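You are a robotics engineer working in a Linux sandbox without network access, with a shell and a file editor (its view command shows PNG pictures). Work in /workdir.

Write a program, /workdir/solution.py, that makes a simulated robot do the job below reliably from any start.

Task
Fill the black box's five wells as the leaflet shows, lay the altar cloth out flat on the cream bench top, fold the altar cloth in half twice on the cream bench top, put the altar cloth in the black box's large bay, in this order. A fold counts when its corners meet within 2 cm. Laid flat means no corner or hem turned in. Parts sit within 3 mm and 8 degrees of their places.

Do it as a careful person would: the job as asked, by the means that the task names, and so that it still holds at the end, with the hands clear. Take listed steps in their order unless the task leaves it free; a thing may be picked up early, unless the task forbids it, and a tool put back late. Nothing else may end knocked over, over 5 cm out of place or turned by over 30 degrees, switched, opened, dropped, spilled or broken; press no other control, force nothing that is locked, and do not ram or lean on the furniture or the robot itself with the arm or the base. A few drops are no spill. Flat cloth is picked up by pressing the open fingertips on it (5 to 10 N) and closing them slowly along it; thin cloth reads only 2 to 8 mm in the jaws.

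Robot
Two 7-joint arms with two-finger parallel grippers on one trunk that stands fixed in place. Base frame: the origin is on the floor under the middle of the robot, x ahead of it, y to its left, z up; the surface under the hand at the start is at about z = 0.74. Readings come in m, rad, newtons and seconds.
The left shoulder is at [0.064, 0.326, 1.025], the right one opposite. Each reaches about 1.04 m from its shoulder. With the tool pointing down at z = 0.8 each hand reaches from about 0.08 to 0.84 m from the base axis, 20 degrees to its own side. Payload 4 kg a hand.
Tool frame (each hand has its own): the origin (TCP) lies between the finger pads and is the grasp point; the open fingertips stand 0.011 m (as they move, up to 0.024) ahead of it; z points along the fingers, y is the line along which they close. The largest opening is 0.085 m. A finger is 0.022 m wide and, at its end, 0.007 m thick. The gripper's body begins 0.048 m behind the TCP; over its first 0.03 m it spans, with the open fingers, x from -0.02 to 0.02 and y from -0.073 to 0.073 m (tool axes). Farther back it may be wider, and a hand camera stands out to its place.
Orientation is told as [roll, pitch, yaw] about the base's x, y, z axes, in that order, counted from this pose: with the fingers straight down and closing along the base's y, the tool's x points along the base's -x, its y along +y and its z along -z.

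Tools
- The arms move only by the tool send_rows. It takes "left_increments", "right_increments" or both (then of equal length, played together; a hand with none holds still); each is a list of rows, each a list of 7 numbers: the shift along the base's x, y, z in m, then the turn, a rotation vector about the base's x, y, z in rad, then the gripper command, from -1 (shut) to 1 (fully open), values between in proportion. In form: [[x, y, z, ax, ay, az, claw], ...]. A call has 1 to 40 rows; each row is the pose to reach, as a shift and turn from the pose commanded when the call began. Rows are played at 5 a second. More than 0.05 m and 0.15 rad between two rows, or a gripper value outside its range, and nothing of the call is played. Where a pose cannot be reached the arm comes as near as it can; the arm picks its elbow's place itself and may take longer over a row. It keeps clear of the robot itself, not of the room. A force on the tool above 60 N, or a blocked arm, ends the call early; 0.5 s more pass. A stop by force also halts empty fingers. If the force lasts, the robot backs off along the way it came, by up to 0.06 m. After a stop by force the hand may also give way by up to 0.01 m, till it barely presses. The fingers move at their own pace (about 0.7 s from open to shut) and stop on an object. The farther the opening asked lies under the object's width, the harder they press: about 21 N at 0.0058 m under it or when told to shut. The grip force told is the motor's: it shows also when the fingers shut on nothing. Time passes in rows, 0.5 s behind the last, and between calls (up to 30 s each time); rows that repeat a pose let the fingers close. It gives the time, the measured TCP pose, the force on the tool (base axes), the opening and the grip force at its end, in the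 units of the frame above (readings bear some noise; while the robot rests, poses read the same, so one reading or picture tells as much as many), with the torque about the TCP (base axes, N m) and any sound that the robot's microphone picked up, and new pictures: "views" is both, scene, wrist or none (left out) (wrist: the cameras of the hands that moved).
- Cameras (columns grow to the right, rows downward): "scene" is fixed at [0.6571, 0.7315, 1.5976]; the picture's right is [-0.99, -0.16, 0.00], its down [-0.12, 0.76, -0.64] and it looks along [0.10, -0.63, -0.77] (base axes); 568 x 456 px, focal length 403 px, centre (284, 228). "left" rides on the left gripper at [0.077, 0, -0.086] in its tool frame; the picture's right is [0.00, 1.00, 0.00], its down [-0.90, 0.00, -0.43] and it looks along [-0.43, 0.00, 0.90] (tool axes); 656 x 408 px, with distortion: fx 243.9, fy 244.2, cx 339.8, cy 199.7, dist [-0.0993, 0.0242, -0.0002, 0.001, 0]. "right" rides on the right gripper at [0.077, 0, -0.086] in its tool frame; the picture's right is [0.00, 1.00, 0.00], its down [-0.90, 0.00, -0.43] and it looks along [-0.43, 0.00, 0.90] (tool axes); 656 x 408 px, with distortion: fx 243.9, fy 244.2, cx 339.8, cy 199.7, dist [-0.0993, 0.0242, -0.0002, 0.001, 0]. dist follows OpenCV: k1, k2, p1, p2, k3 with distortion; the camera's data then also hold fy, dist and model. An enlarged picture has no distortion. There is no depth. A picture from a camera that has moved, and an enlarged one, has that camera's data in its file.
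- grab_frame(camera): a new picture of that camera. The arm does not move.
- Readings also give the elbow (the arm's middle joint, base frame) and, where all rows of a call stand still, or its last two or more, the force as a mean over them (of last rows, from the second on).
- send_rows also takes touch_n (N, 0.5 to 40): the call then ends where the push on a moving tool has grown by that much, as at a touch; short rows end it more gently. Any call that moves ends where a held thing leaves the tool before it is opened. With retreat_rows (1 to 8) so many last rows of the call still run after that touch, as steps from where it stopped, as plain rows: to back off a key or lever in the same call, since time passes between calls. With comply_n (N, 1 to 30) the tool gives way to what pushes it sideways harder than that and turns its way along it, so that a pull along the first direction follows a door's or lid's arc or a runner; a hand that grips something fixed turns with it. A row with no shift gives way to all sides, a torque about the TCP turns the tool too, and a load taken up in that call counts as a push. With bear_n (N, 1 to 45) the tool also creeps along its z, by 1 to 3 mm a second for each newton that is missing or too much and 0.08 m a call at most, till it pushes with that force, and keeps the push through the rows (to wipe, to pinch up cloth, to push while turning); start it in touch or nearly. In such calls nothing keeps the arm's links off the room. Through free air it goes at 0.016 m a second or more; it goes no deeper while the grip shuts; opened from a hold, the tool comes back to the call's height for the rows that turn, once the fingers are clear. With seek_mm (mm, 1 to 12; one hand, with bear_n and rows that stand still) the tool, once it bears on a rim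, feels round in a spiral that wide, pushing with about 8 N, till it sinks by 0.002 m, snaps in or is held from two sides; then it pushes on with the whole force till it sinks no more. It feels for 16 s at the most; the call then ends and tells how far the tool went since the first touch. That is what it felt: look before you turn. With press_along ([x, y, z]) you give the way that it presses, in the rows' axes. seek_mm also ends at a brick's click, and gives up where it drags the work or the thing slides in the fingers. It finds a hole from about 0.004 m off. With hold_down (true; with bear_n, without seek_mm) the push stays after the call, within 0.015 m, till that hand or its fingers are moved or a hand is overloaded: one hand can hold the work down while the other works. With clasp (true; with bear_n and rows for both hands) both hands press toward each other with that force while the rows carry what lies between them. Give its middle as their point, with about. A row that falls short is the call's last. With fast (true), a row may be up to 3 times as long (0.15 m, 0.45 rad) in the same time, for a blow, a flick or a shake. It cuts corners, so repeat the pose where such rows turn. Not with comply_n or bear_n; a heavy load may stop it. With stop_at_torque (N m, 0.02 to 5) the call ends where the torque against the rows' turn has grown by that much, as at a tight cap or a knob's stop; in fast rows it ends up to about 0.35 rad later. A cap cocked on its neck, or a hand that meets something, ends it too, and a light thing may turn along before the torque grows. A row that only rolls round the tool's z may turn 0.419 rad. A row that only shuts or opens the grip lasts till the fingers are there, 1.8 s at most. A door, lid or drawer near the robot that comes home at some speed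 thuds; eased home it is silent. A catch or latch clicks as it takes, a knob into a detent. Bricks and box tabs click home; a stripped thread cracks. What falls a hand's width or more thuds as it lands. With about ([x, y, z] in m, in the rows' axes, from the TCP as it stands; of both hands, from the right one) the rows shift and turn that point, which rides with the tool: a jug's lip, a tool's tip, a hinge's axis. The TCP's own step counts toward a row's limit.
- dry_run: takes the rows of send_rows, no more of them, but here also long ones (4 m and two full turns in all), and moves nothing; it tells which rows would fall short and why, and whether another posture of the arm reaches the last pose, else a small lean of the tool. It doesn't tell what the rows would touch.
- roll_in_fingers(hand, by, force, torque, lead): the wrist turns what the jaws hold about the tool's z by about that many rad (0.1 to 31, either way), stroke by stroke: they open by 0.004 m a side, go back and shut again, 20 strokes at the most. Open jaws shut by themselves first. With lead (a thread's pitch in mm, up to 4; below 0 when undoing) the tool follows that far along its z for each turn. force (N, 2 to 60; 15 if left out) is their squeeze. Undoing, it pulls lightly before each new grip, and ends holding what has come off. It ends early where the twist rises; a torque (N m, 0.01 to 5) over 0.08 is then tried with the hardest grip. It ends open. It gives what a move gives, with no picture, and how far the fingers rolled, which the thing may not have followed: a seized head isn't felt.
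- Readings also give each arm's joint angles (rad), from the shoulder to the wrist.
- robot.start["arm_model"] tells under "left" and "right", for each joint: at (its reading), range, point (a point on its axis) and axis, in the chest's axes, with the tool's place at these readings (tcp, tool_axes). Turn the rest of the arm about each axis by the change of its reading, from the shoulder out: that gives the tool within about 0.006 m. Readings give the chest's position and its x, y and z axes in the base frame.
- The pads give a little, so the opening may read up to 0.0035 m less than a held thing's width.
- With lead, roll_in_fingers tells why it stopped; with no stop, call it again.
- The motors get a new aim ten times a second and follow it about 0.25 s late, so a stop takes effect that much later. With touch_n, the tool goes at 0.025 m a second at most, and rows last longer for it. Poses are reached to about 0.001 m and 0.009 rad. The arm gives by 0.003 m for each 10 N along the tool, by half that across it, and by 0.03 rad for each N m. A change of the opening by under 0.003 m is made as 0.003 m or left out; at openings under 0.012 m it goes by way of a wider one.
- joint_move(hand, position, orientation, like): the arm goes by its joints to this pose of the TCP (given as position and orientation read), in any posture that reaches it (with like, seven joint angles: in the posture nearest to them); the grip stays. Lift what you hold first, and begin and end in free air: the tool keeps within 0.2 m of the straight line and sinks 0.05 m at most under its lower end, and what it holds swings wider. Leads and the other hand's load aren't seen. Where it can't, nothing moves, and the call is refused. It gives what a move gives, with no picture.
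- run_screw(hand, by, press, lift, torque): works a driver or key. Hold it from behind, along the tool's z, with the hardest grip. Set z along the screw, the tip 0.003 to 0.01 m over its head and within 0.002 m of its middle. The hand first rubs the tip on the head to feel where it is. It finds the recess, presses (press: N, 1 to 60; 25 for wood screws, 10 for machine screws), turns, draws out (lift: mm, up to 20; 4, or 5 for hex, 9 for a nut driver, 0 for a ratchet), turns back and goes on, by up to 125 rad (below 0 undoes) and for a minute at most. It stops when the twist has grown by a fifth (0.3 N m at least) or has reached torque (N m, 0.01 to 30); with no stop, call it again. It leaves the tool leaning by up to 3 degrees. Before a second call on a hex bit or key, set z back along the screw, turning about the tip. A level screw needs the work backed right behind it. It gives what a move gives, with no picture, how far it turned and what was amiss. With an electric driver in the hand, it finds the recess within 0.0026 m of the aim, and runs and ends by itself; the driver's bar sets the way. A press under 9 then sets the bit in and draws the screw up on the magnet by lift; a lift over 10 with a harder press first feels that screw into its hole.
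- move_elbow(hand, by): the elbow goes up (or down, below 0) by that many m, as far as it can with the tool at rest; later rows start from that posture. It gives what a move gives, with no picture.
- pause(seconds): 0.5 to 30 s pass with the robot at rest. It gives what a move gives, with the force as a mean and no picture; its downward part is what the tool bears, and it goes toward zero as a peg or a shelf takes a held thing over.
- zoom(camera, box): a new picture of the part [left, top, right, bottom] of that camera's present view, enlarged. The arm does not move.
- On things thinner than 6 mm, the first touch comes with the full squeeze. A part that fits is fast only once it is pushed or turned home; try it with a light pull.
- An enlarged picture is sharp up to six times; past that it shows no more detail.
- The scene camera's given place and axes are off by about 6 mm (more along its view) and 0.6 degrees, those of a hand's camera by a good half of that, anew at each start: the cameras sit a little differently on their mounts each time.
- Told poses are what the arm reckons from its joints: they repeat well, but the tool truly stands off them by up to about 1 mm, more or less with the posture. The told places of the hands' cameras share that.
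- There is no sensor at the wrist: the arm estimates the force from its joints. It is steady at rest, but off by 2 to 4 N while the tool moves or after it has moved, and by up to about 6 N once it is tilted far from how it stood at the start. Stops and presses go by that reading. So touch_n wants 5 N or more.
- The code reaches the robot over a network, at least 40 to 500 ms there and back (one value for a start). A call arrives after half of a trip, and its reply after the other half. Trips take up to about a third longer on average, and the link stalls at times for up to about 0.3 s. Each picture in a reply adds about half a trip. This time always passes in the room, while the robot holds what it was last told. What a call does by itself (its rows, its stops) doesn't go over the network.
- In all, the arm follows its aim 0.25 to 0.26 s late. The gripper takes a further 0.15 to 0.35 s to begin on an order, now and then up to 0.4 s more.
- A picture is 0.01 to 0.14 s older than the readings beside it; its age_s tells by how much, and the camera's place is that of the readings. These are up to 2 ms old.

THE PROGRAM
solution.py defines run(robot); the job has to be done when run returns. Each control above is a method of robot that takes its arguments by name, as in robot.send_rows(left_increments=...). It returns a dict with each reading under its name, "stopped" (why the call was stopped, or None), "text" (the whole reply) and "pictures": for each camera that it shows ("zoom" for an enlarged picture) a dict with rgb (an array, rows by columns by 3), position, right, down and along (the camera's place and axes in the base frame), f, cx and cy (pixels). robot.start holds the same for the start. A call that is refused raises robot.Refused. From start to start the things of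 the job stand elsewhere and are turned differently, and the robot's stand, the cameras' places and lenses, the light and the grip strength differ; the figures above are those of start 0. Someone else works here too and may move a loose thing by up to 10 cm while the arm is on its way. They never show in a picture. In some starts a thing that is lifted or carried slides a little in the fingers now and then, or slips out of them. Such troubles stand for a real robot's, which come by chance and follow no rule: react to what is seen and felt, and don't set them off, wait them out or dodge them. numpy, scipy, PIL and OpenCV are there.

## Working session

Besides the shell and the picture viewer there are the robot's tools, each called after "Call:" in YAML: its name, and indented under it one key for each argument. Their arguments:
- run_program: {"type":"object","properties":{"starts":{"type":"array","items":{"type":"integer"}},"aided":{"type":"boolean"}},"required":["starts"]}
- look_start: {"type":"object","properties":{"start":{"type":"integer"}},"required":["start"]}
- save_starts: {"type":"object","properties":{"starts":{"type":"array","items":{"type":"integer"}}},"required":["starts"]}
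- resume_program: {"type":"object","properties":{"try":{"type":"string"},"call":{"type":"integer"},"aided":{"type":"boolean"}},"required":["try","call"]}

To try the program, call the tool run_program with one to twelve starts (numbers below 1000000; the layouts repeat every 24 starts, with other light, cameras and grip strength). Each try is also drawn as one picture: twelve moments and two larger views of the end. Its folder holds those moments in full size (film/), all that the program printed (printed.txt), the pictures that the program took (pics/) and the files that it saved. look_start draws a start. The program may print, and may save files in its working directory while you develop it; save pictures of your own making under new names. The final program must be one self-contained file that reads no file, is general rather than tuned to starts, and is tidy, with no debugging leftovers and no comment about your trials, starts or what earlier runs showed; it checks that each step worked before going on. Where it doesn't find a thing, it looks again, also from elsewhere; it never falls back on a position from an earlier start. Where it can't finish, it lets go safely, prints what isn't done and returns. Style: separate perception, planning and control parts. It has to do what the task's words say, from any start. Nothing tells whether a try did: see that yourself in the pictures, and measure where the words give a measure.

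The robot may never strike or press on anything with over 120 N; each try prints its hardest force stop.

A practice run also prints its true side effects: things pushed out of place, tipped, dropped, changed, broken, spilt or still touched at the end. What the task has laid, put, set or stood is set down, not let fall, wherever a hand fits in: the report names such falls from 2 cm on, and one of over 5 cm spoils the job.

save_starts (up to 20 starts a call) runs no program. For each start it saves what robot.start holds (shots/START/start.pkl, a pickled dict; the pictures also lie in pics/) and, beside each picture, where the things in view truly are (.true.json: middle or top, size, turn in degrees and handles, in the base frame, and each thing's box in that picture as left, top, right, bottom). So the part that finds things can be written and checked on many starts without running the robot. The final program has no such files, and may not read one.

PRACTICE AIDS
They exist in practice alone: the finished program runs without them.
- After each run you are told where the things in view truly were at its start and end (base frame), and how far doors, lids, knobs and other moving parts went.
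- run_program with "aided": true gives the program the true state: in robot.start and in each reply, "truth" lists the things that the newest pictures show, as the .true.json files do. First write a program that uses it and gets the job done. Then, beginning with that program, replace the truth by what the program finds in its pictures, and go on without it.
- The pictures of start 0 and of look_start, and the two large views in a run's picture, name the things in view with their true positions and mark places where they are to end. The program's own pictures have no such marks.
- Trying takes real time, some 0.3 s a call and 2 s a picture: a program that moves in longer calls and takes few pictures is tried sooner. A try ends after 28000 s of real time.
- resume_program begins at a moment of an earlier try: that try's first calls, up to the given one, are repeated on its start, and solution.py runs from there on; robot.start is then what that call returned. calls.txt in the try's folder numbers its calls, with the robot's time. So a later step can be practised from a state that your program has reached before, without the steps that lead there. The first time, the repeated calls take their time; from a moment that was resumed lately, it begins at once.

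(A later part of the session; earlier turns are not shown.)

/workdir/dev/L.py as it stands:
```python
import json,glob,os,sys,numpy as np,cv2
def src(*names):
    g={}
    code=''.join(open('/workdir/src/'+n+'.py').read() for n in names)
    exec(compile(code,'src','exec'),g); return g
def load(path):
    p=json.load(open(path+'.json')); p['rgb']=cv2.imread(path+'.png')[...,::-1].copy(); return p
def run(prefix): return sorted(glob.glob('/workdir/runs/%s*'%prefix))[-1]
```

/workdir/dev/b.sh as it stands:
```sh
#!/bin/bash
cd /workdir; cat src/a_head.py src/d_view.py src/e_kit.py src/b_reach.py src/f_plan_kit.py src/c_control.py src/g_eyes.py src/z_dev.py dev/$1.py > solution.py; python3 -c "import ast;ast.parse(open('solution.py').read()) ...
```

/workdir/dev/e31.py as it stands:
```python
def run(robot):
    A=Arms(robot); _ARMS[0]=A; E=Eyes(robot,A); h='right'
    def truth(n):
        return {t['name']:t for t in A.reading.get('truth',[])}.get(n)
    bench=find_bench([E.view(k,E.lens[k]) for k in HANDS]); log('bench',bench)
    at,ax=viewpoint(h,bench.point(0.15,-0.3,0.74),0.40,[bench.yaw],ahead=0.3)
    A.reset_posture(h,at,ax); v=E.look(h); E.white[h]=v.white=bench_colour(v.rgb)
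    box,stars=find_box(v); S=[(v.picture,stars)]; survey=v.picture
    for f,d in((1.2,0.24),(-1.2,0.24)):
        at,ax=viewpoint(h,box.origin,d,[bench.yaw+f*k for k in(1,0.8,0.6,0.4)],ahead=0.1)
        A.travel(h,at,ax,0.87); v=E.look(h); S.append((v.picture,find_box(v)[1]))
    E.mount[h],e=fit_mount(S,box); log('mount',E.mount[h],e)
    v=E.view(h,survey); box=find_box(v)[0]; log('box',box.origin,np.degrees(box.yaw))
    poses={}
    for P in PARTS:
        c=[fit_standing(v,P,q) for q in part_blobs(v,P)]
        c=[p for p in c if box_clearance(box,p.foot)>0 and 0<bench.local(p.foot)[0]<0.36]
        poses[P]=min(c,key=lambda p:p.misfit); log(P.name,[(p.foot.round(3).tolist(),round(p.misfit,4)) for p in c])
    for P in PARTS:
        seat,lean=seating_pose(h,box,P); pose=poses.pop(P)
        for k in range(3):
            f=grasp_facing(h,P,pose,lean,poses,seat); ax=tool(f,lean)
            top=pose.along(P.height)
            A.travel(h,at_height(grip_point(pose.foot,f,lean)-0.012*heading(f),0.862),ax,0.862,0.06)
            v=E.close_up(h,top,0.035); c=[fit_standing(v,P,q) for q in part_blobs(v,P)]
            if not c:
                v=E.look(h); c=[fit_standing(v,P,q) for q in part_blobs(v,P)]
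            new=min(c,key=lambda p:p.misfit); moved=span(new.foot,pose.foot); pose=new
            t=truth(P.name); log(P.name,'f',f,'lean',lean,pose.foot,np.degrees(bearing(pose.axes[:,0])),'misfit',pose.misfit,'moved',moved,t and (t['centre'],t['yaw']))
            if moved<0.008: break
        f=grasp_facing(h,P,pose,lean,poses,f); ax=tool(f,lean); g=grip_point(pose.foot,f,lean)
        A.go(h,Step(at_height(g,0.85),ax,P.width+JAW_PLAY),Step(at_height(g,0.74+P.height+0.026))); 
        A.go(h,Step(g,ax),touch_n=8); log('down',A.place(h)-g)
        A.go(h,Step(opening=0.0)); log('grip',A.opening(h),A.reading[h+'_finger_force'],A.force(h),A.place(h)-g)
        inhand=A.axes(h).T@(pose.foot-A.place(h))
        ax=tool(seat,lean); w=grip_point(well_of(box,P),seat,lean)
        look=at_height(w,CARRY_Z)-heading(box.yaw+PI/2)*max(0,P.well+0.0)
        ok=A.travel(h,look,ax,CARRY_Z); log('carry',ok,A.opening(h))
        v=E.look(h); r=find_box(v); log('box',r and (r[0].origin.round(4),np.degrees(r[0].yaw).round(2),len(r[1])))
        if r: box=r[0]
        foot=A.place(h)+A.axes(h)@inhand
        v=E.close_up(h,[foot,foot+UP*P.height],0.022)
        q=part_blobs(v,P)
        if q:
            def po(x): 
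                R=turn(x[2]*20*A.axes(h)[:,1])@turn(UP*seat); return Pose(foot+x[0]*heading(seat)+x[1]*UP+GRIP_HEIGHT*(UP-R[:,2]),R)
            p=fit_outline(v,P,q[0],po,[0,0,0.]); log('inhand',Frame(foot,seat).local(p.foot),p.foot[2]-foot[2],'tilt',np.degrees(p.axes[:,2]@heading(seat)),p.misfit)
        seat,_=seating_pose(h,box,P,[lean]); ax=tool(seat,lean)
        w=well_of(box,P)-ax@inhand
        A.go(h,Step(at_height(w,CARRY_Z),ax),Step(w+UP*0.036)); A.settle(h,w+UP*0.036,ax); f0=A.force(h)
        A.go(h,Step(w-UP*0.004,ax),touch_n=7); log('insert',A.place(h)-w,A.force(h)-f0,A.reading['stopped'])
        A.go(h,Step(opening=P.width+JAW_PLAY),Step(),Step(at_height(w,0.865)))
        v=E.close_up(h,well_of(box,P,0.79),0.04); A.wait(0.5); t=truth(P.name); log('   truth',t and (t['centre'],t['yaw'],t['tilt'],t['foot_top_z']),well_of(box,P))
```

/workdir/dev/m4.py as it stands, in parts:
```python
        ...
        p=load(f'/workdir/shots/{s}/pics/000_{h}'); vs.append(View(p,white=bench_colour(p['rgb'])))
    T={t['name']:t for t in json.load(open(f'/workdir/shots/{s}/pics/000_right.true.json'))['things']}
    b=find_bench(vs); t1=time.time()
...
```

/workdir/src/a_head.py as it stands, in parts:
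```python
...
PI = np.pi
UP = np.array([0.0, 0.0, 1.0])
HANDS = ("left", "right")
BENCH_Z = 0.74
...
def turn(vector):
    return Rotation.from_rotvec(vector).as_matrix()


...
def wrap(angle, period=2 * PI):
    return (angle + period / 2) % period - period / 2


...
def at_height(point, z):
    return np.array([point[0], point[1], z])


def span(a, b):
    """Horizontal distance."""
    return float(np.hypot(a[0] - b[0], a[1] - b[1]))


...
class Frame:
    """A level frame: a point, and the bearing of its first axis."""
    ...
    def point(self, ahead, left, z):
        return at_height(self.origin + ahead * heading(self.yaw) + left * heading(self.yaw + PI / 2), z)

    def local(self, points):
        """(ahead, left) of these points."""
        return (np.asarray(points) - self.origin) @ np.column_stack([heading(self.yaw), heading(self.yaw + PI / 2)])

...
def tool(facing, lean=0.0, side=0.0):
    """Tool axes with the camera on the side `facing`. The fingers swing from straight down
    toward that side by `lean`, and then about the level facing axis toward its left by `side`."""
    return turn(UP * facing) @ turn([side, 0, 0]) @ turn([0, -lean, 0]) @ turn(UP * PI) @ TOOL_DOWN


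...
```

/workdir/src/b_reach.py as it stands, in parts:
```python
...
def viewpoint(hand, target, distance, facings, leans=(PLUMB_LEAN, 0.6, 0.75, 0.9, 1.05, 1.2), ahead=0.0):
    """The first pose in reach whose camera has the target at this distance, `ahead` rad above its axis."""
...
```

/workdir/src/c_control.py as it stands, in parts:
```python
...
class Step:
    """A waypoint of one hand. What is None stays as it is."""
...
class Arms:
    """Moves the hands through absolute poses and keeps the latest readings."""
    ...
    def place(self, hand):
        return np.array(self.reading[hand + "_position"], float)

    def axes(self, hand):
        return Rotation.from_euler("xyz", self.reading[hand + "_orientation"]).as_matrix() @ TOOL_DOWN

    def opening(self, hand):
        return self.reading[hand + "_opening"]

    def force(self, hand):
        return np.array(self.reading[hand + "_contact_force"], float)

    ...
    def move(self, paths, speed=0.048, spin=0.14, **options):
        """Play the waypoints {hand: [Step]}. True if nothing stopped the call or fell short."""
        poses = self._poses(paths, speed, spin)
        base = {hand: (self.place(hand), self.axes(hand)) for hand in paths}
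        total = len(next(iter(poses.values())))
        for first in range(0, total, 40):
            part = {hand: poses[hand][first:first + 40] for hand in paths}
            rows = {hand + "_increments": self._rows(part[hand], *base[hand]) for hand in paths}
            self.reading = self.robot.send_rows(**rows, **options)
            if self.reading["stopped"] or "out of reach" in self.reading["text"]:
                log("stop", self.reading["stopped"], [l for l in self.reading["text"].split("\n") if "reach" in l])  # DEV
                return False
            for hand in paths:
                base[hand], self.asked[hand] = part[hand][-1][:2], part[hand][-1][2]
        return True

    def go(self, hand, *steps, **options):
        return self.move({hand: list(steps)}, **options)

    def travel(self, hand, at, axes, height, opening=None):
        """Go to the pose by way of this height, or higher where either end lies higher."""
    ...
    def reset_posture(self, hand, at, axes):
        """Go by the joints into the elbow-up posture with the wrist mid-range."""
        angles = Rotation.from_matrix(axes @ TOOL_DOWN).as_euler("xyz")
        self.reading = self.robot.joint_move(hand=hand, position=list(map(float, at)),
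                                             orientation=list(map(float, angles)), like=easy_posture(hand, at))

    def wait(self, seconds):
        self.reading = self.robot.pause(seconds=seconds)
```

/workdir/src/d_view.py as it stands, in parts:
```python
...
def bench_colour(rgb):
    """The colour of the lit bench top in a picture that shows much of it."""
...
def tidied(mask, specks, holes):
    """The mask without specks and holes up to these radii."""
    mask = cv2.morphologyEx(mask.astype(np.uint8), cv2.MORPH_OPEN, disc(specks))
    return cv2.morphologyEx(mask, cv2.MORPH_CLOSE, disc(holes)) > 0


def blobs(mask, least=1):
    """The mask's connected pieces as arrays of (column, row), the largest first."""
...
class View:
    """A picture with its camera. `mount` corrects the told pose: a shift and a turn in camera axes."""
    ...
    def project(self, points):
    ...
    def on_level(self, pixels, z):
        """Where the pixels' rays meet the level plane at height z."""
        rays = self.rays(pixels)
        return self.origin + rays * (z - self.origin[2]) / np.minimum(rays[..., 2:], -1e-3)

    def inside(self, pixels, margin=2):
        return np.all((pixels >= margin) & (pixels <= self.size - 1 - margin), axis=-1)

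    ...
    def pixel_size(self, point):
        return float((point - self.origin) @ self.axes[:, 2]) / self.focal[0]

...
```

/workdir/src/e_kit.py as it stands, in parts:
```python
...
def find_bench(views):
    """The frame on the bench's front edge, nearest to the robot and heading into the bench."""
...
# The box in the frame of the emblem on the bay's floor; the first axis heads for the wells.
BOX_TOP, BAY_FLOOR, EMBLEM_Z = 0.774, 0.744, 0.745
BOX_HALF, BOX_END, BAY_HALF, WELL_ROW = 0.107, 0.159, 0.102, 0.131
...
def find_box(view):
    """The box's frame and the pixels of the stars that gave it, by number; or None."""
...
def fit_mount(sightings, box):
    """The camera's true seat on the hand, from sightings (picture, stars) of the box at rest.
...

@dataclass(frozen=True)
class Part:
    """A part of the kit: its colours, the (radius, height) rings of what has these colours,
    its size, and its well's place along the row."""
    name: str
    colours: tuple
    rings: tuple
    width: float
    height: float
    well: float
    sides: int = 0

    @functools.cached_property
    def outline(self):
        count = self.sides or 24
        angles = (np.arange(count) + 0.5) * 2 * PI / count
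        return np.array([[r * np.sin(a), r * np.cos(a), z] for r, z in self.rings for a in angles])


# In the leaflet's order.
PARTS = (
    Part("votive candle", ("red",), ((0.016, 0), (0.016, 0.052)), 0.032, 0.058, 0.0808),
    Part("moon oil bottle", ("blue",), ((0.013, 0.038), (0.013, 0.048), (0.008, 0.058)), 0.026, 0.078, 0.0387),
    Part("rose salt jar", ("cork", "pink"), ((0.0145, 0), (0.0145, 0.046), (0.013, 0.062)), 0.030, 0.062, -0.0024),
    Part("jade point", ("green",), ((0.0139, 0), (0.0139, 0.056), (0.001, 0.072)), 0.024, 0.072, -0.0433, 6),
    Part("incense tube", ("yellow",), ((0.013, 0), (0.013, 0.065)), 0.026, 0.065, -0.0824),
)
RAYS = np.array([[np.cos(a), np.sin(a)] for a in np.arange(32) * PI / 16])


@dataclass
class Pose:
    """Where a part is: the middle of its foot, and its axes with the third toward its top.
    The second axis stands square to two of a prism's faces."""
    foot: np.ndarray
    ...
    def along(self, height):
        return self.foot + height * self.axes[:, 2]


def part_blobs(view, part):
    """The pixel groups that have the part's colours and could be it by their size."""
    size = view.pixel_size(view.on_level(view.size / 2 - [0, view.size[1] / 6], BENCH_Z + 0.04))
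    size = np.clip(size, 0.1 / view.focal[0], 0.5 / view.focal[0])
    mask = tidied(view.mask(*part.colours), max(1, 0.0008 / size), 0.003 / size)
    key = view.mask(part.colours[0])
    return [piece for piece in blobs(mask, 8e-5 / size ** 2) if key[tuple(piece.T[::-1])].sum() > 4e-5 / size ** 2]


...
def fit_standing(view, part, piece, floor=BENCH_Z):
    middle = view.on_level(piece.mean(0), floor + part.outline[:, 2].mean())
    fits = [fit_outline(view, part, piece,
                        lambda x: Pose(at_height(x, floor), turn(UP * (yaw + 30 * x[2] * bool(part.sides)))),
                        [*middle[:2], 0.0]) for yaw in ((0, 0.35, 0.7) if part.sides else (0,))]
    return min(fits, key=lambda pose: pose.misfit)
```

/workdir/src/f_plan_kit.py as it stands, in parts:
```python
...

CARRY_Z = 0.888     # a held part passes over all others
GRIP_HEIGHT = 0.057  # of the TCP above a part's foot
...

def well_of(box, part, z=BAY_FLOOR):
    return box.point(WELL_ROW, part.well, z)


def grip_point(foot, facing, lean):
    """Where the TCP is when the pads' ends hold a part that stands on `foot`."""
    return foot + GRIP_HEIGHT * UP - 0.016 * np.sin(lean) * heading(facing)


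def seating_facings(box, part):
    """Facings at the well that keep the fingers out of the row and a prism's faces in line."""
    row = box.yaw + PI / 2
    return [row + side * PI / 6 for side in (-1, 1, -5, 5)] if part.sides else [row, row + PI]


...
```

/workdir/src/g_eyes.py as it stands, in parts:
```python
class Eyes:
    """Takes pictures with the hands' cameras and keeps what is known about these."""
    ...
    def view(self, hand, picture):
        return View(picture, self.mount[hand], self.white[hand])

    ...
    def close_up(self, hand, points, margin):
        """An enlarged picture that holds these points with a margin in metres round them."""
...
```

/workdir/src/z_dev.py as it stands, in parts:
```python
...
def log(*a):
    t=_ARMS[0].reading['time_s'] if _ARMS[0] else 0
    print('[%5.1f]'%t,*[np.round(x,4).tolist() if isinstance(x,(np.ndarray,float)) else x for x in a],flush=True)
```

View /workdir/tmp/a.png

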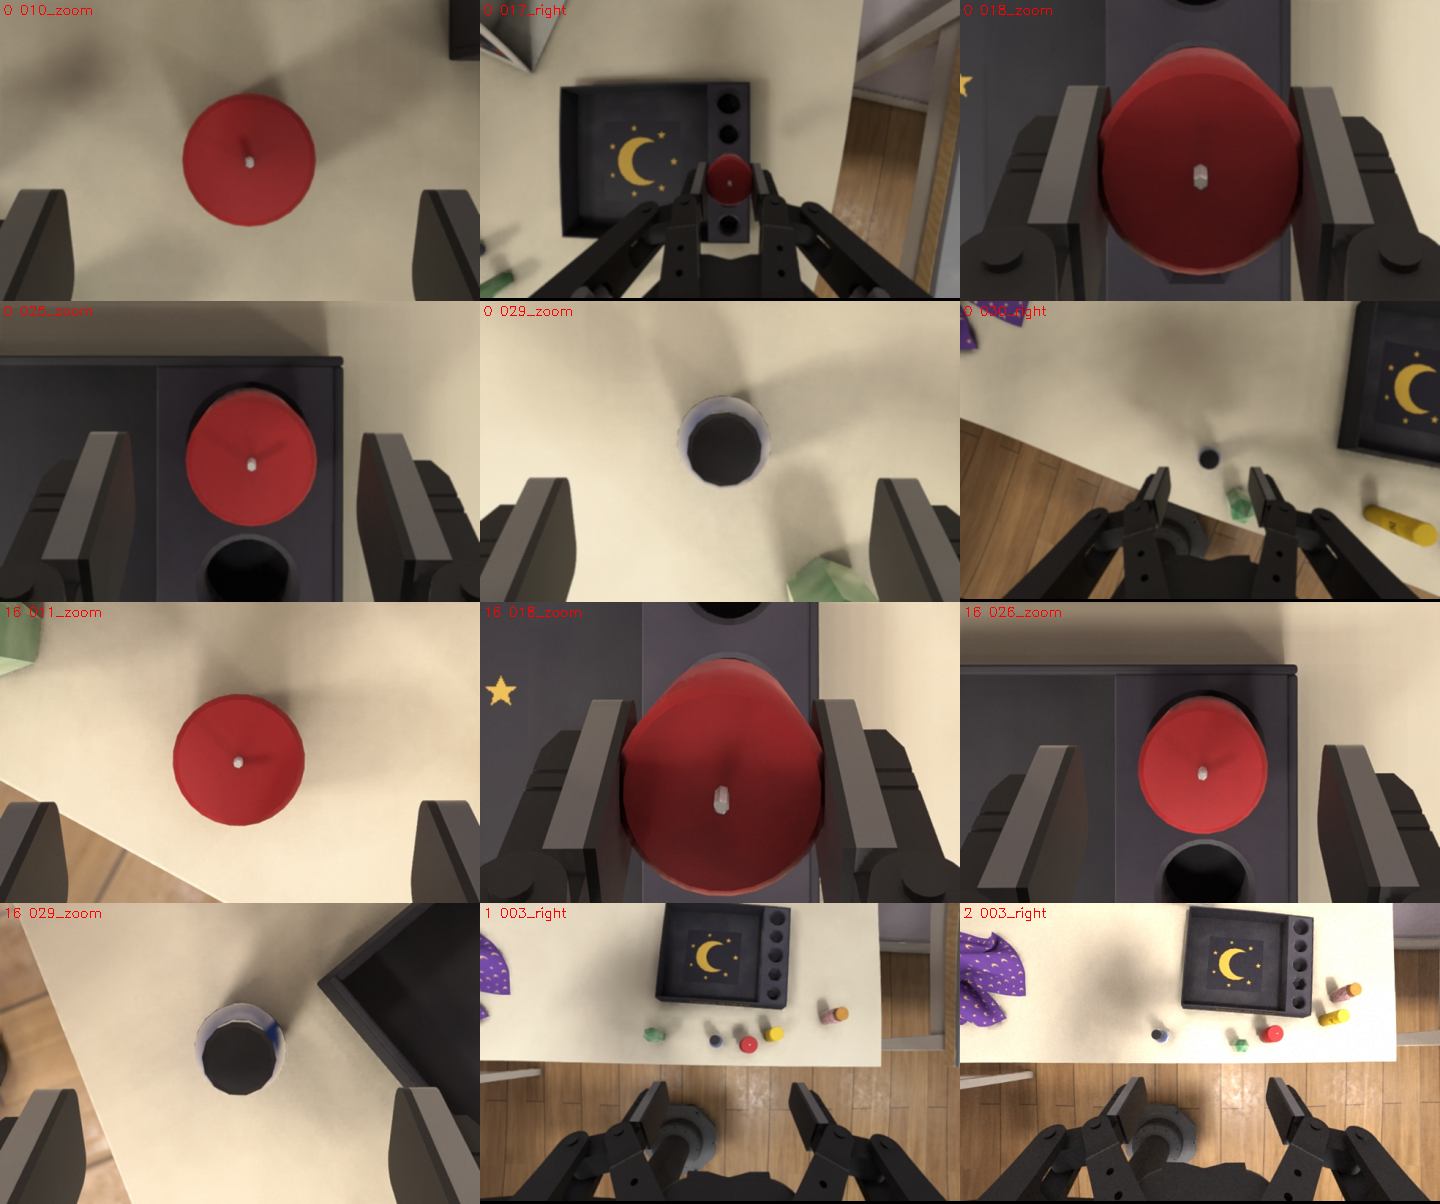

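```bash
cd /workdir; python3 - <<'EOF'
s=open('src/e_kit.py').read()
a=s.index('@dataclass(frozen=True)\nclass Part'); b=s.index('RAYS =')
s=s[:a]+'''@dataclass(frozen=True)
class Look:
    """A piece of a part that stands out by its colours, as (radius, height) rings."""
    colours: tuple
    rings: tuple
    sides: int = 24

    @functools.cached_property
    def outline(self):
        angles = (np.arange(self.sides) + 0.5) * 2 * PI / self.sides
        return np.array([[r * np.sin(a), r * np.cos(a), z] for r, z in self.rings for a in angles])


@dataclass(frozen=True)
class Part:
    """A part of the kit, with its well's place along the row."""
    name: str
    width: float
    height: float
    well: float
    looks: tuple
    prism: bool = False


# In the leaflet's order.
PARTS = (
    Part("votive candle", 0.032, 0.058, 0.0808, (Look(("red",), ((0.016, 0), (0.016, 0.052))),)),
    Part("moon oil bottle", 0.026, 0.078, 0.0387, (Look(("cap",), ((0.009, 0.061), (0.009, 0.078))),
                                                   Look(("blue",), ((0.011, 0.042), (0.011, 0.048), (0.007, 0.056))))),
    Part("rose salt jar", 0.030, 0.062, -0.0024, (Look(("cork",), ((0.0115, 0.051), (0.013, 0.062))),)),
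    Part("jade point", 0.024, 0.072, -0.0433, (Look(("green",), ((0.0139, 0), (0.0139, 0.056), (0, 0.072)), 6),), True),
    Part("incense tube", 0.026, 0.065, -0.0824, (Look(("yellow",), ((0.013, 0), (0.013, 0.065))),)),
)
'''+s[b:]
a=s.index('def part_blobs')
s=s[:a]+'''def look_blobs(view, look, near):
    """The pixel groups that have the look's colours and could be it by their size, if it is about as
    far off as the point `near`."""
    size = view.pixel_size(near)
    mask = tidied(view.mask(*look.colours), max(1, 0.001 / size), 0.002 / size)
    return [piece for piece in blobs(mask, 8e-5 / size ** 2) if len(piece) < 6e-3 / size ** 2]


def fit_outline(view, look, piece, pose_of, guess, prior=None):
    """Fit the pose pose_of(x) so that the look's outline touches the piece's from all sides."""
    extent = (piece @ RAYS.T).max(0) + 0.5
    size = view.pixel_size(pose_of(np.asarray(guess)).along(look.outline[:, 2].mean()))

    def misfits(x):
        pose = pose_of(x[:-1])
        model = (view.project(pose.foot + look.outline @ pose.axes.T) @ RAYS.T).max(0)
        return np.r_[(extent - model) * size - x[-1], x[-1], prior(x[:-1]) if prior else []]

    fit = least_squares(misfits, [*guess, 0], loss="soft_l1", f_scale=0.0004, x_scale=0.001, max_nfev=40)
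    pose = pose_of(fit.x[:-1])
    pose.misfit = float(np.mean(np.abs(fit.fun[:len(RAYS)])) + max(abs(fit.x[-1]) - 1.5 * size, 0) / 2)
    pose.bias = fit.x[-1]  # DEV
    return pose


def find_standing(view, part, near, floor=BENCH_Z):
    """The poses that the part could stand in by this picture, the best fit first."""
    poses = []
    for look in part.looks:
        height = look.outline[:, 2].mean()
        for piece in look_blobs(view, look, at_height(near, floor + height)):
            middle = view.on_level(piece.mean(0), floor + height)
            fits = [fit_outline(view, look, piece,
                                lambda x: Pose(at_height(x, floor), turn(UP * (yaw + 30 * x[2] * part.prism))),
                                [*middle[:2], 0.0]) for yaw in ((0, 0.35, 0.7) if part.prism else (0,))]
            poses.append(min(fits, key=lambda pose: pose.misfit))
    return sorted(poses, key=lambda pose: pose.misfit)
'''
s=s.replace('BOX_TOP, BAY_FLOOR, EMBLEM_Z = 0.774, 0.744, 0.745','BOX_TOP, WELL_FLOOR, EMBLEM_Z = 0.774, 0.752, 0.745')
open('src/e_kit.py','w').write(s)
s=open('src/d_view.py').read()
s=s.replace('''    "red":''','''    "cap": ((-0.3, 0.15), (0.04, 0.4), (0, 0.42)),
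    "red":''')
open('src/d_view.py','w').write(s)
s=open('src/f_plan_kit.py').read()
s=s.replace('BAY_FLOOR','WELL_FLOOR').replace('part.sides','part.prism').replace('0.057  #','0.051  #').replace('CARRY_Z = 0.888 ','CARRY_Z = 0.885 ')
open('src/f_plan_kit.py','w').write(s)
s=open('dev/e31.py').read()
s=s.replace('bench.point(0.15,-0.3,0.74),0.40,[bench.yaw],ahead=0.3','bench.point(0.17,-0.3,0.74),0.40,[bench.yaw],ahead=0.2')
s=s.replace('''        c=[fit_standing(v,P,q) for q in part_blobs(v,P)]
        c=[p''','''        c=find_standing(v,P,bench.point(0.1,-0.3,0))
        c=[p''')
s=s.replace('[fit_standing(v,P,q) for q in part_blobs(v,P)]','find_standing(v,P,pose.foot)')
a=s.index("        q=part_blobs(v,P)"); b=s.index("        seat,_=")
s=s[:a]+'''        A.wait(0.5); t=truth(P.name); log('inhand truth',t and (Frame(foot,seat).local(np.array(t['centre'])).round(4),round(t['foot_top_z'][0]-foot[2],4),t['tilt'],t['yaw']))
'''+s[b:]
s=s.replace('w+UP*0.036','w+UP*0.027')
open('dev/e31.py','w').write(s)
EOF
cd dev; cat > m7.py <<'EOF'
from L import *
globals().update(src('a_head','d_view','e_kit'))
M={0:[-0.0006, 0.001, -0.0051, -0.0003, -0.0008, -0.0004],16:[0.001, 0.0002, 0.006, 0.0045, -0.0001, 0.003],1:[0.0006, -0.0027, -0.0022, -0.0012, -0.0056, -0.0093],2:[0.0016, 0.0013, -0.0035, 0.0052, -0.0006, -0.0026]}
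for s in M:
    R=f'/workdir/runs/036_start{s}/pics/'; w=bench_colour(load(R+'003_right')['rgb'])
    T={t['name']:np.array(t['centre']) for t in json.load(open(f'/workdir/shots/{s}/pics/000_right.true.json'))['things'] if 'centre' in t}
    for f in sorted(glob.glob(R+'*.png'))[3:]:
        v=View(load(f[:-4]),np.array(M[s]),w); o=''
        for P in PARTS:
            if not v.inside(v.project(T[P.name]),10): continue
            c=find_standing(v,P,T[P.name])
            o+=' | '+P.name[:4]+' '+', '.join('%.1f/%.1f/%.1f'%(span(p.foot,T[P.name])*1000,p.misfit*1000,p.bias*1000) for p in c[:2])
        print(s,f[-13:-4],o)
EOF
python3 m7.py
```

```text
0 003_right  | voti 3.5/0.3/-1.6 | moon 2.5/0.5/-1.9, 0.6/1.6/-3.1 | rose 0.2/0.3/-1.6 | jade 0.1/0.5/-2.2 | ince 0.9/0.3/-1.6, 167.9/2.7/0.3
0 005_right  | voti 5.5/0.7/0.1 | rose 2.8/1.3/-1.8 | jade 4.7/4.7/-5.0 | ince 2.4/0.6/-1.9, 187.7/8.5/11.6
0 008_right  | voti 23.2/11.7/-15.8 | rose 0.7/0.2/-1.0, 546.7/4.0/-8.5 | ince 2.7/0.7/-1.9, 187.3/7.9/11.2
0 /010_zoom  | voti 0.3/0.1/0.4
0 017_right  | voti 322.9/6.6/12.6
0 /018_zoom 
0 /025_zoom 
0 /029_zoom  | moon 0.9/0.1/-0.3
0 030_right  | voti  | moon 1.0/0.2/-0.4 | jade 1.4/1.0/-1.9 | ince 2.7/0.6/-2.0, 167.8/16.0/-10.1
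16 003_right  | voti 1.3/0.3/-0.8 | moon 1.2/0.4/-1.7, 1.7/1.4/-2.1 | rose 0.3/0.2/-1.5, 240.8/5.6/8.0 | jade 1.7/0.7/-1.6 | ince 1.1/0.5/-2.4, 245.1/2.3/0.0
16 005_right  | voti 20.6/10.2/-13.2 | moon 1.8/1.6/-2.0, 50.6/2.8/-4.6 | jade 5.7/2.9/-4.4
16 008_right  | voti 9.2/1.0/0.7, 466.1/17.2/-25.2 | moon 5.2/2.7/-4.9, 368.7/15.6/25.2 | jade 3.1/0.3/-1.1
16 /011_zoom  | voti 0.9/0.1/0.5
16 017_right  | moon 251.3/1.2/0.9, 3.0/2.2/-2.8 | rose 4.3/2.6/-4.3
16 /018_zoom 
16 /026_zoom 
16 /029_zoom  | moon 1.0/0.2/-0.2, 49.2/13.8/18.3
16 030_right  | moon 0.9/0.8/0.6, 224.3/3.8/-3.0 | jade 1.5/0.4/-1.1
1 003_right  | voti 2.0/0.3/-0.7 | moon 1.3/0.3/-1.0, 418.1/18.4/18.9 | rose 1.5/0.3/-1.4, 285.5/2.8/-3.1 | jade 0.7/0.6/-2.0 | ince 2.0/0.4/-2.1, 203.1/3.1/-0.2
1 005_right  | voti 13.2/7.7/-15.0, 423.8/16.9/-24.3 | moon 3.0/2.3/-3.4, 48.2/8.8/10.1 | jade 1.9/0.3/-1.0 | ince 210.8/8.3/9.8, 22.2/15.3/-20.1
1 008_right  | voti 6.7/0.7/0.0, 426.0/16.7/-24.1 | moon 231.9/1.2/-0.1, 2.9/2.2/-3.1 | jade 21.7/11.1/-15.6, 430.3/22.0/-27.0 | ince 5.6/2.1/-3.3, 220.3/6.7/7.0
2 003_right  | voti 2.7/0.5/-1.5 | moon 0.5/0.6/-2.3, 264.2/1.0/1.1 | rose 0.7/0.3/-1.4, 91.3/2.3/-3.8 | jade 1.6/2.1/-3.5 | ince 0.6/0.7/-3.0, 239.1/2.5/1.2
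2 005_right  | voti  | moon 83.8/1.3/-2.2, 3.9/1.9/-2.9 | jade 2.0/1.2/-2.1
2 008_right  | voti 4.7/0.6/-0.6, 332.9/13.4/-20.9 | moon 295.3/1.3/1.0, 316.0/1.4/-0.7 | jade 2.1/1.4/-2.5, 447.6/22.7/-28.2 | ince 8.2/5.5/-7.7, 245.7/6.5/6.8
```

```bash
cd /workdir; python3 - <<'EOF'
s=open('src/c_control.py').read()
s=s.replace('''log("stop", self.reading["stopped"], [l for l in self.reading["text"].split("\\n") if "reach" in l])''','''"changed by as much" in (self.reading["stopped"] or "") or log("stop", self.reading["stopped"], [l for l in self.reading["text"].split("\\n") if "reach" in l])''')
open('src/c_control.py','w').write(s)
s=open('dev/e31.py').read()
s=s.replace("A.force(h)-f0,A.reading['stopped'])","A.force(h)-f0)").replace("log(P.name,[(p.foot.round(3).tolist(),round(p.misfit,4)) for p in c])","pass").replace("'misfit',pose.misfit,","'misfit',pose.misfit,pose.bias,").replace("; log('down',A.place(h)-g)","")
s=s.replace("log('box',r and (r[0].origin.round(4),np.degrees(r[0].yaw).round(2),len(r[1])))","r and span(r[0].origin,box.origin)<0.0015 or log('BOX',r and (r[0].origin.round(4),np.degrees(r[0].yaw).round(2),len(r[1])))")
s=s.replace("; log('carry',ok,A.opening(h))","; ok or log('carry',ok,A.opening(h))")
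s=s.replace("t and (Frame(foot,seat).local(np.array(t['centre'])).round(4),round(","t and (Frame(foot,seat).local(np.array(t['centre'])).round(4).tolist(),float(round(").replace("-foot[2],4),","-foot[2],4)),")
open('dev/e31.py','w').write(s)
EOF
dev/b.sh e31
```

```text
(no output)
```

Call:
run_program:
  starts: [3,4,5]
  aided: true

```text
start 3: the program ran to its end; ended at 119 s after 80 calls; force stops 0; side effects: none; picture: runs/037_start3/film.png
truly, at the start (base frame, m): altar kit box middle [0.769, -0.378, 0.757], turned -93.0 degrees; votive candle middle [0.592, -0.322, 0.769], turned -90.0 degrees; moon oil bottle middle [0.654, -0.118, 0.779], turned -130.0 degrees; rose salt jar middle [0.582, -0.438, 0.771], turned -107.0 degrees; jade point middle [0.616, -0.261, 0.776], turned -88.0 degrees; incense tube middle [0.617, -0.381, 0.772], turned -115.0 degrees; altar cloth middle [0.727, 0.349, 0.761], its own corners [[0.628, 0.423, 0.742], [0.646, 0.276, 0.741], [0.698, 0.228, 0.741], [0.849, 0.38, 0.741]], 33% lying open; cream bench top top [0.9, 0.05, 0.74], turned -180.0 degrees; black box's large bay top [0.77, -0.352, 0.744], turned 177.0 degrees
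truly, at the end (base frame, m): altar kit box middle [0.768, -0.38, 0.757], turned -93.0 degrees; votive candle middle [0.844, -0.489, 0.781], turned -15.0 degrees; moon oil bottle middle [0.802, -0.487, 0.791], turned -129.0 degrees; rose salt jar middle [0.761, -0.485, 0.783], turned -116.0 degrees; jade point middle [0.589, -0.226, 0.752], turned 90.0 degrees; incense tube middle [0.681, -0.481, 0.784], turned -125.0 degrees; altar cloth middle [0.727, 0.349, 0.761], its own corners [[0.628, 0.423, 0.742], [0.646, 0.276, 0.741], [0.698, 0.228, 0.741], [0.849, 0.38, 0.741]], 33% lying open; cream bench top top [0.9, 0.05, 0.74], turned -180.0 degrees; black box's large bay top [0.769, -0.354, 0.744], turned 177.0 degrees
([0.53998231, 0.00346434, 0.        ]), yaw=np.float64(0.006415572500740003))
[ 15.1] mount [0.0026, -0.0039, -0.0002, 0.0015, -0.0035, -0.003] 0.0002
[ 15.1] box [0.7711, -0.3508, 0.745] -92.9668
[ 18.3] votive candle f -0.2263 lean 0.445 [0.5927, -0.3213, 0.74] 0.0 misfit 0.0001 0.0004 moved 0.0019 ([0.592, -0.322, 0.769], -90.0)
[ 25.4] grip 0.0316 39.1 [1.0, 0.7, 3.1] [-0.0004, 0.0001, 0.0003]
[ 30.7] inhand truth ([0.0006, -0.001], 0.0, 1, -20.0)
[ 36.2] insert [-0.0003, -0.0005, 0.001] [-1.3, 0.7, 1.9]
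[ 39.7]    truth ([0.844, -0.487, 0.781], -16.0, 0, [0.752, 0.81]) [0.8439, -0.4861, 0.752]
[ 43.0] moon oil bottle f -0.0527 lean 0.445 [0.6541, -0.1172, 0.74] 0.0 misfit 0.0003 -0.0003 moved 0.0025 ([0.654, -0.118, 0.779], -130.0)
[ 49.9] grip 0.0257 40.2 [1.1, 0.2, -0.4] [-0.0003, -0.0002, 0.0004]
[ 54.4] inhand truth ([-0.0012, -0.0005], -0.0003, 0, -130.0)
[ 59.7] insert [-0.0001, -0.0006, -0.0001] [-0.6, -1.5, 2.0]
[ 63.0]    truth ([0.802, -0.484, 0.791], -130.0, 0, [0.752, 0.83]) [0.8021, -0.4834, 0.752]
[ 65.5] rose salt jar f 0.1236 lean 0.445 [0.5824, -0.4373, 0.74] 0.0 misfit 0.0001 -0.0002 moved 0.0015 ([0.582, -0.438, 0.771], -107.0)
[ 71.0] grip 0.03 39.8 [2.3, 0.5, 0.7] [-0.0004, -0.0001, 0.0005]
[ 75.4] inhand truth ([-0.0002, -0.0007], -0.0002, 1, -117.0)
[ 78.7] insert [-0.0001, 0.0001, -0.0003] [-1.6, 0.7, 1.9]
[ 82.4]    truth ([0.761, -0.483, 0.783], -117.0, 0, [0.752, 0.814]) [0.7613, -0.4812, 0.752]
[ 84.5] jade point f -0.0116 lean 0.445 [0.6167, -0.2598, 0.74] 2.4228 misfit 0.0001 -0.0003 moved 0.0013 ([0.616, -0.261, 0.776], -88.0)
[ 90.5] grip 0.0242 39.4 [1.9, 0.3, 2.4] [0.0003, -0.0002, -0.0003]
[ 92.0] stop stopped in row 4 (right hand): the held thing left the tool; the commanded pose is now the measured one []
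[ 92.0] carry False 0.0
[ 93.8] inhand truth ([-0.0073, 0.0894], -0.0944, 90, 90.0)
[ 97.9] insert [-0.0004, 0.0001, -0.0046] [-0.7, -1.7, -0.6]
[101.5]    truth ([0.589, -0.226, 0.752], 90.0, 90, [0.74, 0.764]) [0.7218, -0.4804, 0.752]
[103.4] incense tube f -0.0421 lean 0.445 [0.6172, -0.3797, 0.74] 0.0 misfit 0.0001 -0.0002 moved 0.0019 ([0.617, -0.381, 0.772], -115.0)
[108.7] grip 0.0254 39.9 [2.1, 1.0, 1.6] [-0.0002, -0.0004, 0.0004]
[110.4] BOX (array([ 0.7687, -0.3529,  0.745 ]), np.float64(-92.09), 7)
[112.2] inhand truth ([-0.0016, -0.001], 0.0005, 0, -125.0)
[115.6] insert [-0.0, 0.0002, 0.0002] [1.7, 0.0, 1.4]
[119.0]    truth ([0.681, -0.481, 0.784], -125.0, 0, [0.752, 0.817]) [0.6816, -0.4808, 0.752]

start 4: the program ran to its end; ended at 136 s after 89 calls; force stops 0; side effects: none; picture: runs/037_start4/film.png
truly, at the start (base frame, m): altar kit box middle [0.754, -0.323, 0.757], turned -93.0 degrees; votive candle middle [0.581, -0.311, 0.769], turned -86.0 degrees; moon oil bottle middle [0.592, -0.182, 0.779], turned -70.0 degrees; rose salt jar middle [0.673, -0.526, 0.771], turned -83.0 degrees; jade point middle [0.59, -0.255, 0.776], turned -79.0 degrees; incense tube middle [0.59, -0.41, 0.772], turned -97.0 degrees; altar cloth middle [0.727, 0.349, 0.761], its own corners [[0.628, 0.423, 0.742], [0.646, 0.276, 0.741], [0.698, 0.228, 0.741], [0.849, 0.38, 0.741]], 33% lying open; cream bench top top [0.9, 0.05, 0.74], turned -180.0 degrees; black box's large bay top [0.756, -0.297, 0.744], turned 177.0 degrees
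truly, at the end (base frame, m): altar kit box middle [0.754, -0.324, 0.757], turned -93.0 degrees; votive candle middle [0.831, -0.432, 0.781], turned -126.0 degrees; moon oil bottle middle [0.592, -0.182, 0.779], turned -70.0 degrees; rose salt jar middle [0.748, -0.428, 0.783], turned -83.0 degrees; jade point middle [0.707, -0.427, 0.788], turned -63.0 degrees; incense tube middle [0.667, -0.425, 0.784], turned -97.0 degrees; altar cloth middle [0.727, 0.349, 0.761], its own corners [[0.628, 0.423, 0.742], [0.646, 0.276, 0.741], [0.698, 0.228, 0.741], [0.849, 0.38, 0.741]], 33% lying open; cream bench top top [0.9, 0.05, 0.74], turned -180.0 degrees; black box's large bay top [0.756, -0.298, 0.744], turned 177.0 degrees
    ]), yaw=np.float64(-0.0011340025357226744))
[ 18.6] mount [-0.0002, 0.0045, -0.0075, 0.0016, -0.0039, -0.0028] 0.0002
[ 18.6] box [0.756, -0.2975, 0.745] -93.0053
[ 23.9] votive candle f 0.6457 lean 0.445 [0.5813, -0.3112, 0.74] 0.0 misfit 0.0001 0.0004 moved 0.0008 ([0.581, -0.311, 0.769], -86.0)
[ 30.0] grip 0.0312 35.5 [-0.7, 0.0, 1.4] [-0.0003, -0.0002, 0.0001]
[ 34.9] inhand truth ([-0.0004, 0.0009], -0.0, 1, -126.0)
[ 40.5] insert [0.0004, -0.0002, 0.0] [-0.2, 1.2, 4.5]
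[ 44.7]    truth ([0.83, -0.432, 0.781], -126.0, 0, [0.752, 0.81]) [0.8295, -0.4322, 0.752]
[ 46.8] moon oil bottle f -0.0508 lean 0.445 [0.8118, -0.6959, 0.74] 0.0 misfit 0.004 0.0028 moved 0.0552 ([0.592, -0.182, 0.779], -70.0)
[ 48.6] moon oil bottle f -0.0508 lean 0.445 [0.7918, -0.6444, 0.74] 0.0 misfit 0.0036 0.0023 moved 0.0553 ([0.592, -0.182, 0.779], -70.0)
[ 50.4] moon oil bottle f -0.0508 lean 0.445 [0.7724, -0.5927, 0.74] 0.0 misfit 0.0036 0.0023 moved 0.0552 ([0.592, -0.182, 0.779], -70.0)
[ 56.6] grip 0.0 27.9 [-1.7, 0.1, 1.1] [0.0002, 0.0004, -0.0001]
[ 61.4] inhand truth ([-0.1694, 0.24], -0.0936, 0, -70.0)
[ 67.7] insert [-0.0006, 0.0011, -0.0054] [-0.7, -0.6, 1.7]
[ 71.5]    truth ([0.592, -0.182, 0.779], -70.0, 0, [0.74, 0.818]) [0.7876, -0.4304, 0.752]
[ 73.9] rose salt jar f -0.0516 lean 0.445 [0.6732, -0.5263, 0.74] 0.0 misfit 0.0 -0.0002 moved 0.0005 ([0.673, -0.526, 0.771], -83.0)
[ 80.4] grip 0.0295 34.6 [-1.7, -0.2, 1.7] [0.0001, -0.0005, -0.0002]
[ 85.1] inhand truth ([-0.0003, -0.0005], -0.0004, 0, -83.0)
[ 91.2] insert [0.0002, 0.0009, 0.0001] [-0.1, -1.9, 5.8]
[ 95.2]    truth ([0.747, -0.427, 0.783], -83.0, 0, [0.752, 0.814]) [0.747, -0.4274, 0.752]
[ 97.3] jade point f 0.0015 lean 0.445 [0.5905, -0.2552, 0.74] 10.848 misfit 0.0001 -0.0002 moved 0.0021 ([0.59, -0.255, 0.776], -79.0)
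[103.2] grip 0.024 34.7 [-2.5, 0.1, 1.1] [-0.0, 0.0001, 0.0003]
[107.6] inhand truth ([0.0, 0.0005], 0.0005, 0, -63.0)
[112.2] insert [-0.0002, -0.0, -0.0] [-1.2, -1.6, 4.1]
[115.8]    truth ([0.706, -0.426, 0.788], -63.0, 0, [0.752, 0.824]) [0.7061, -0.4253, 0.752]
[117.8] incense tube f -0.0505 lean 0.445 [0.5909, -0.4097, 0.74] 0.0 misfit 0.0 -0.0001 moved 0.0017 ([0.59, -0.41, 0.772], -97.0)
[123.2] grip 0.0252 34.4 [-0.9, -0.7, 2.1] [0.0001, -0.0006, 0.0004]
[126.9] inhand truth ([-0.0003, -0.0007], -0.0005, 1, -98.0)
[132.6] insert [0.0001, -0.0002, 0.0003] [-0.8, 0.5, 0.9]
[136.3]    truth ([0.667, -0.425, 0.784], -97.0, 0, [0.752, 0.817]) [0.6675, -0.4244, 0.752]

start 5: the program ran to its end; ended at 125 s after 86 calls; force stops 0; side effects: none; picture: runs/037_start5/film.png
truly, at the start (base frame, m): altar kit box middle [0.763, -0.372, 0.757], turned -102.0 degrees; votive candle middle [0.594, -0.269, 0.769], turned -68.0 degrees; moon oil bottle middle [0.598, -0.162, 0.779], turned -111.0 degrees; rose salt jar middle [0.58, -0.491, 0.771], turned -81.0 degrees; jade point middle [0.66, -0.161, 0.776], turned -80.0 degrees; incense tube middle [0.576, -0.41, 0.772], turned -79.0 degrees; altar cloth middle [0.727, 0.349, 0.761], its own corners [[0.628, 0.423, 0.742], [0.646, 0.276, 0.741], [0.698, 0.228, 0.741], [0.849, 0.38, 0.741]], 33% lying open; cream bench top top [0.9, 0.05, 0.74], turned -180.0 degrees; black box's large bay top [0.768, -0.346, 0.744], turned 168.0 degrees
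truly, at the end (base frame, m): altar kit box middle [0.762, -0.373, 0.757], turned -101.0 degrees; votive candle middle [0.821, -0.492, 0.781], turned -68.0 degrees; moon oil bottle middle [0.78, -0.484, 0.791], turned -111.0 degrees; rose salt jar middle [0.739, -0.476, 0.783], turned -81.0 degrees; jade point middle [0.699, -0.467, 0.788], turned -71.0 degrees; incense tube middle [0.66, -0.46, 0.784], turned -79.0 degrees; altar cloth middle [0.727, 0.349, 0.761], its own corners [[0.628, 0.423, 0.742], [0.646, 0.276, 0.741], [0.698, 0.228, 0.741], [0.849, 0.38, 0.741]], 33% lying open; cream bench top top [0.9, 0.05, 0.74], turned -180.0 degrees; black box's large bay top [0.767, -0.348, 0.744], turned 169.0 degrees
[  0.0] bench Frame(origin=array([ 0.53795784, -0.00140606,  0.        ]), yaw=np.float64(-0.0026136918656592322))
[ 18.3] mount [-0.0021, -0.0023, 0.0023, -0.0051, -0.0008, 0.002] 0.0002
[ 18.3] box [0.7668, -0.3467, 0.745] -101.5448
[ 21.6] votive candle f -0.2015 lean 0.445 [0.5924, -0.2695, 0.74] 0.0 misfit 0.0001 0.0004 moved 0.0007 ([0.594, -0.269, 0.769], -68.0)
[ 26.4] grip 0.0313 39.8 [-0.9, 0.1, 1.0] [0.0004, 0.0006, -0.0003]
[ 30.5] inhand truth ([0.0009, -0.0002], -0.0006, 0, -69.0)
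[ 35.7] insert [-0.0, -0.0001, -0.0001] [-1.9, 0.2, 4.5]
[ 39.4]    truth ([0.821, -0.491, 0.781], -68.0, 0, [0.752, 0.81]) [0.8193, -0.4911, 0.752]
[ 42.4] moon oil bottle f -0.2012 lean 0.445 [0.5968, -0.1625, 0.74] 0.0 misfit 0.0003 -0.0003 moved 0.0025 ([0.598, -0.162, 0.779], -111.0)
[ 48.6] grip 0.0256 39.4 [-0.1, -0.4, 1.2] [-0.0006, -0.0006, 0.0]
[ 53.0] inhand truth ([0.0007, -0.0007], -0.0002, 1, -112.0)
[ 58.1] insert [0.0004, 0.0007, -0.0003] [-1.1, 0.6, 4.7]
[ 61.8]    truth ([0.78, -0.483, 0.791], -111.0, 0, [0.752, 0.83]) [0.7783, -0.483, 0.752]
[ 64.2] rose salt jar f -0.201 lean 0.445 [0.5789, -0.4914, 0.74] 0.0 misfit 0.0 -0.0001 moved 0.0007 ([0.58, -0.491, 0.771], -81.0)
[ 70.7] grip 0.0299 39.6 [-0.8, 0.6, 1.3] [0.0002, -0.0004, 0.0001]
[ 75.2] inhand truth ([0.001, -0.0007], 0.0002, 0, -81.0)
[ 81.2] insert [0.0003, -0.0003, -0.0003] [-1.5, 1.6, 3.7]
[ 84.9]    truth ([0.739, -0.476, 0.783], -81.0, 0, [0.752, 0.814]) [0.7383, -0.4746, 0.752]
[ 87.6] jade point f 0.0095 lean 0.445 [0.6593, -0.1613, 0.74] 10.2206 misfit 0.0001 -0.0002 moved 0.0003 ([0.66, -0.161, 0.776], -80.0)
[ 93.0] grip 0.0241 40.4 [-0.7, 0.9, 0.7] [-0.0002, -0.0001, -0.0002]
[ 95.5] BOX (array([ 0.7658, -0.3481,  0.745 ]), np.float64(-101.38), 7)
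[ 97.3] inhand truth ([0.0014, 0.0001], -0.0, 0, -71.0)
[102.5] insert [-0.0002, 0.0004, -0.0002] [0.3, 0.3, 1.1]
[105.7]    truth ([0.699, -0.467, 0.788], -71.0, 0, [0.752, 0.824]) [0.6975, -0.468, 0.752]
[107.5] incense tube f -0.1986 lean 0.445 [0.5744, -0.4101, 0.74] 0.0 misfit 0.0001 -0.0001 moved 0.0014 ([0.576, -0.41, 0.772], -79.0)
[112.7] grip 0.0252 39.2 [-0.3, 0.1, 0.8] [0.0003, -0.0005, 0.0001]
[116.1] inhand truth ([0.0009, -0.0007], -0.0, 0, -79.0)
[120.9] insert [-0.0003, -0.0001, 0.0001] [-1.4, 0.2, 4.4]
[124.6]    truth ([0.66, -0.46, 0.784], -79.0, 0, [0.752, 0.817]) [0.6595, -0.4598, 0.752]
```

```bash
cd /workdir; cat > dev/e32.py <<'EOF'
def run(robot):
    A=Arms(robot); _ARMS[0]=A; E=Eyes(robot,A); h='right'
    T={t['name']:t for t in robot.start['truth']}
    bench=find_bench([E.view(k,E.lens[k]) for k in HANDS])
    sat,sax=viewpoint(h,bench.point(0.17,-0.3,0.74),0.40,[bench.yaw],ahead=0.2)
    A.reset_posture(h,sat,sax); v=E.look(h); E.white[h]=v.white=bench_colour(v.rgb)
    box,stars=find_box(v); S=[(v.picture,stars)]
    for f,d in((1.2,0.24),(-1.2,0.24)):
        at,ax=viewpoint(h,box.origin,d,[bench.yaw+f*k for k in(1,0.8,0.6,0.4)],ahead=0.1)
        A.travel(h,at,ax,0.87); v=E.look(h); S.append((v.picture,find_box(v)[1]))
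    E.mount[h],e=fit_mount(S,box); log('mount',E.mount[h].tolist(),E.white[h])
    for P,(x,y,f2) in zip(PARTS,((0.62,0.08,1.5),(0.75,-0.3,-1.0),(0.70,0.0,0.5),(0.6,-0.05,-2.2),(0.6,-0.22,-1.57))):
        foot=at_height(T[P.name]['centre'],0.74); f=0.0 if not P.prism else wrap(np.radians(T[P.name]['yaw'])-PI/2,PI/3)
        if P.name[0]=='v': f=0.6
        ax=tool(f,0.445); g=grip_point(foot,f,0.445)
        A.travel(h,g,ax,0.87,P.width+0.012); A.go(h,Step(opening=0.0))
        A.travel(h,np.array([x,y,0.79]),tool(f2,-0.4),0.885); A.go(h,Step(opening=P.width+0.012),Step(),Step(np.array([x,y,0.87])))
    A.travel(h,sat+[0,0.2,0],sax,0.87,0.085); A.wait(3); r=robot.grab_frame(camera=h)
    T={t['name']:t for t in r['truth']}
    for P in PARTS:
        t=T.get(P.name); log(t)
        if not t: continue
        c=np.array(t['centre'])
        for f in(0,0.9):
            A.travel(h,*viewpoint(h,c,0.23,[f],ahead=0.25 if f else 0.0),0.86); E.close_up(h,c,0.055)
EOF
dev/b.sh e32
```

```text
(no output)
```

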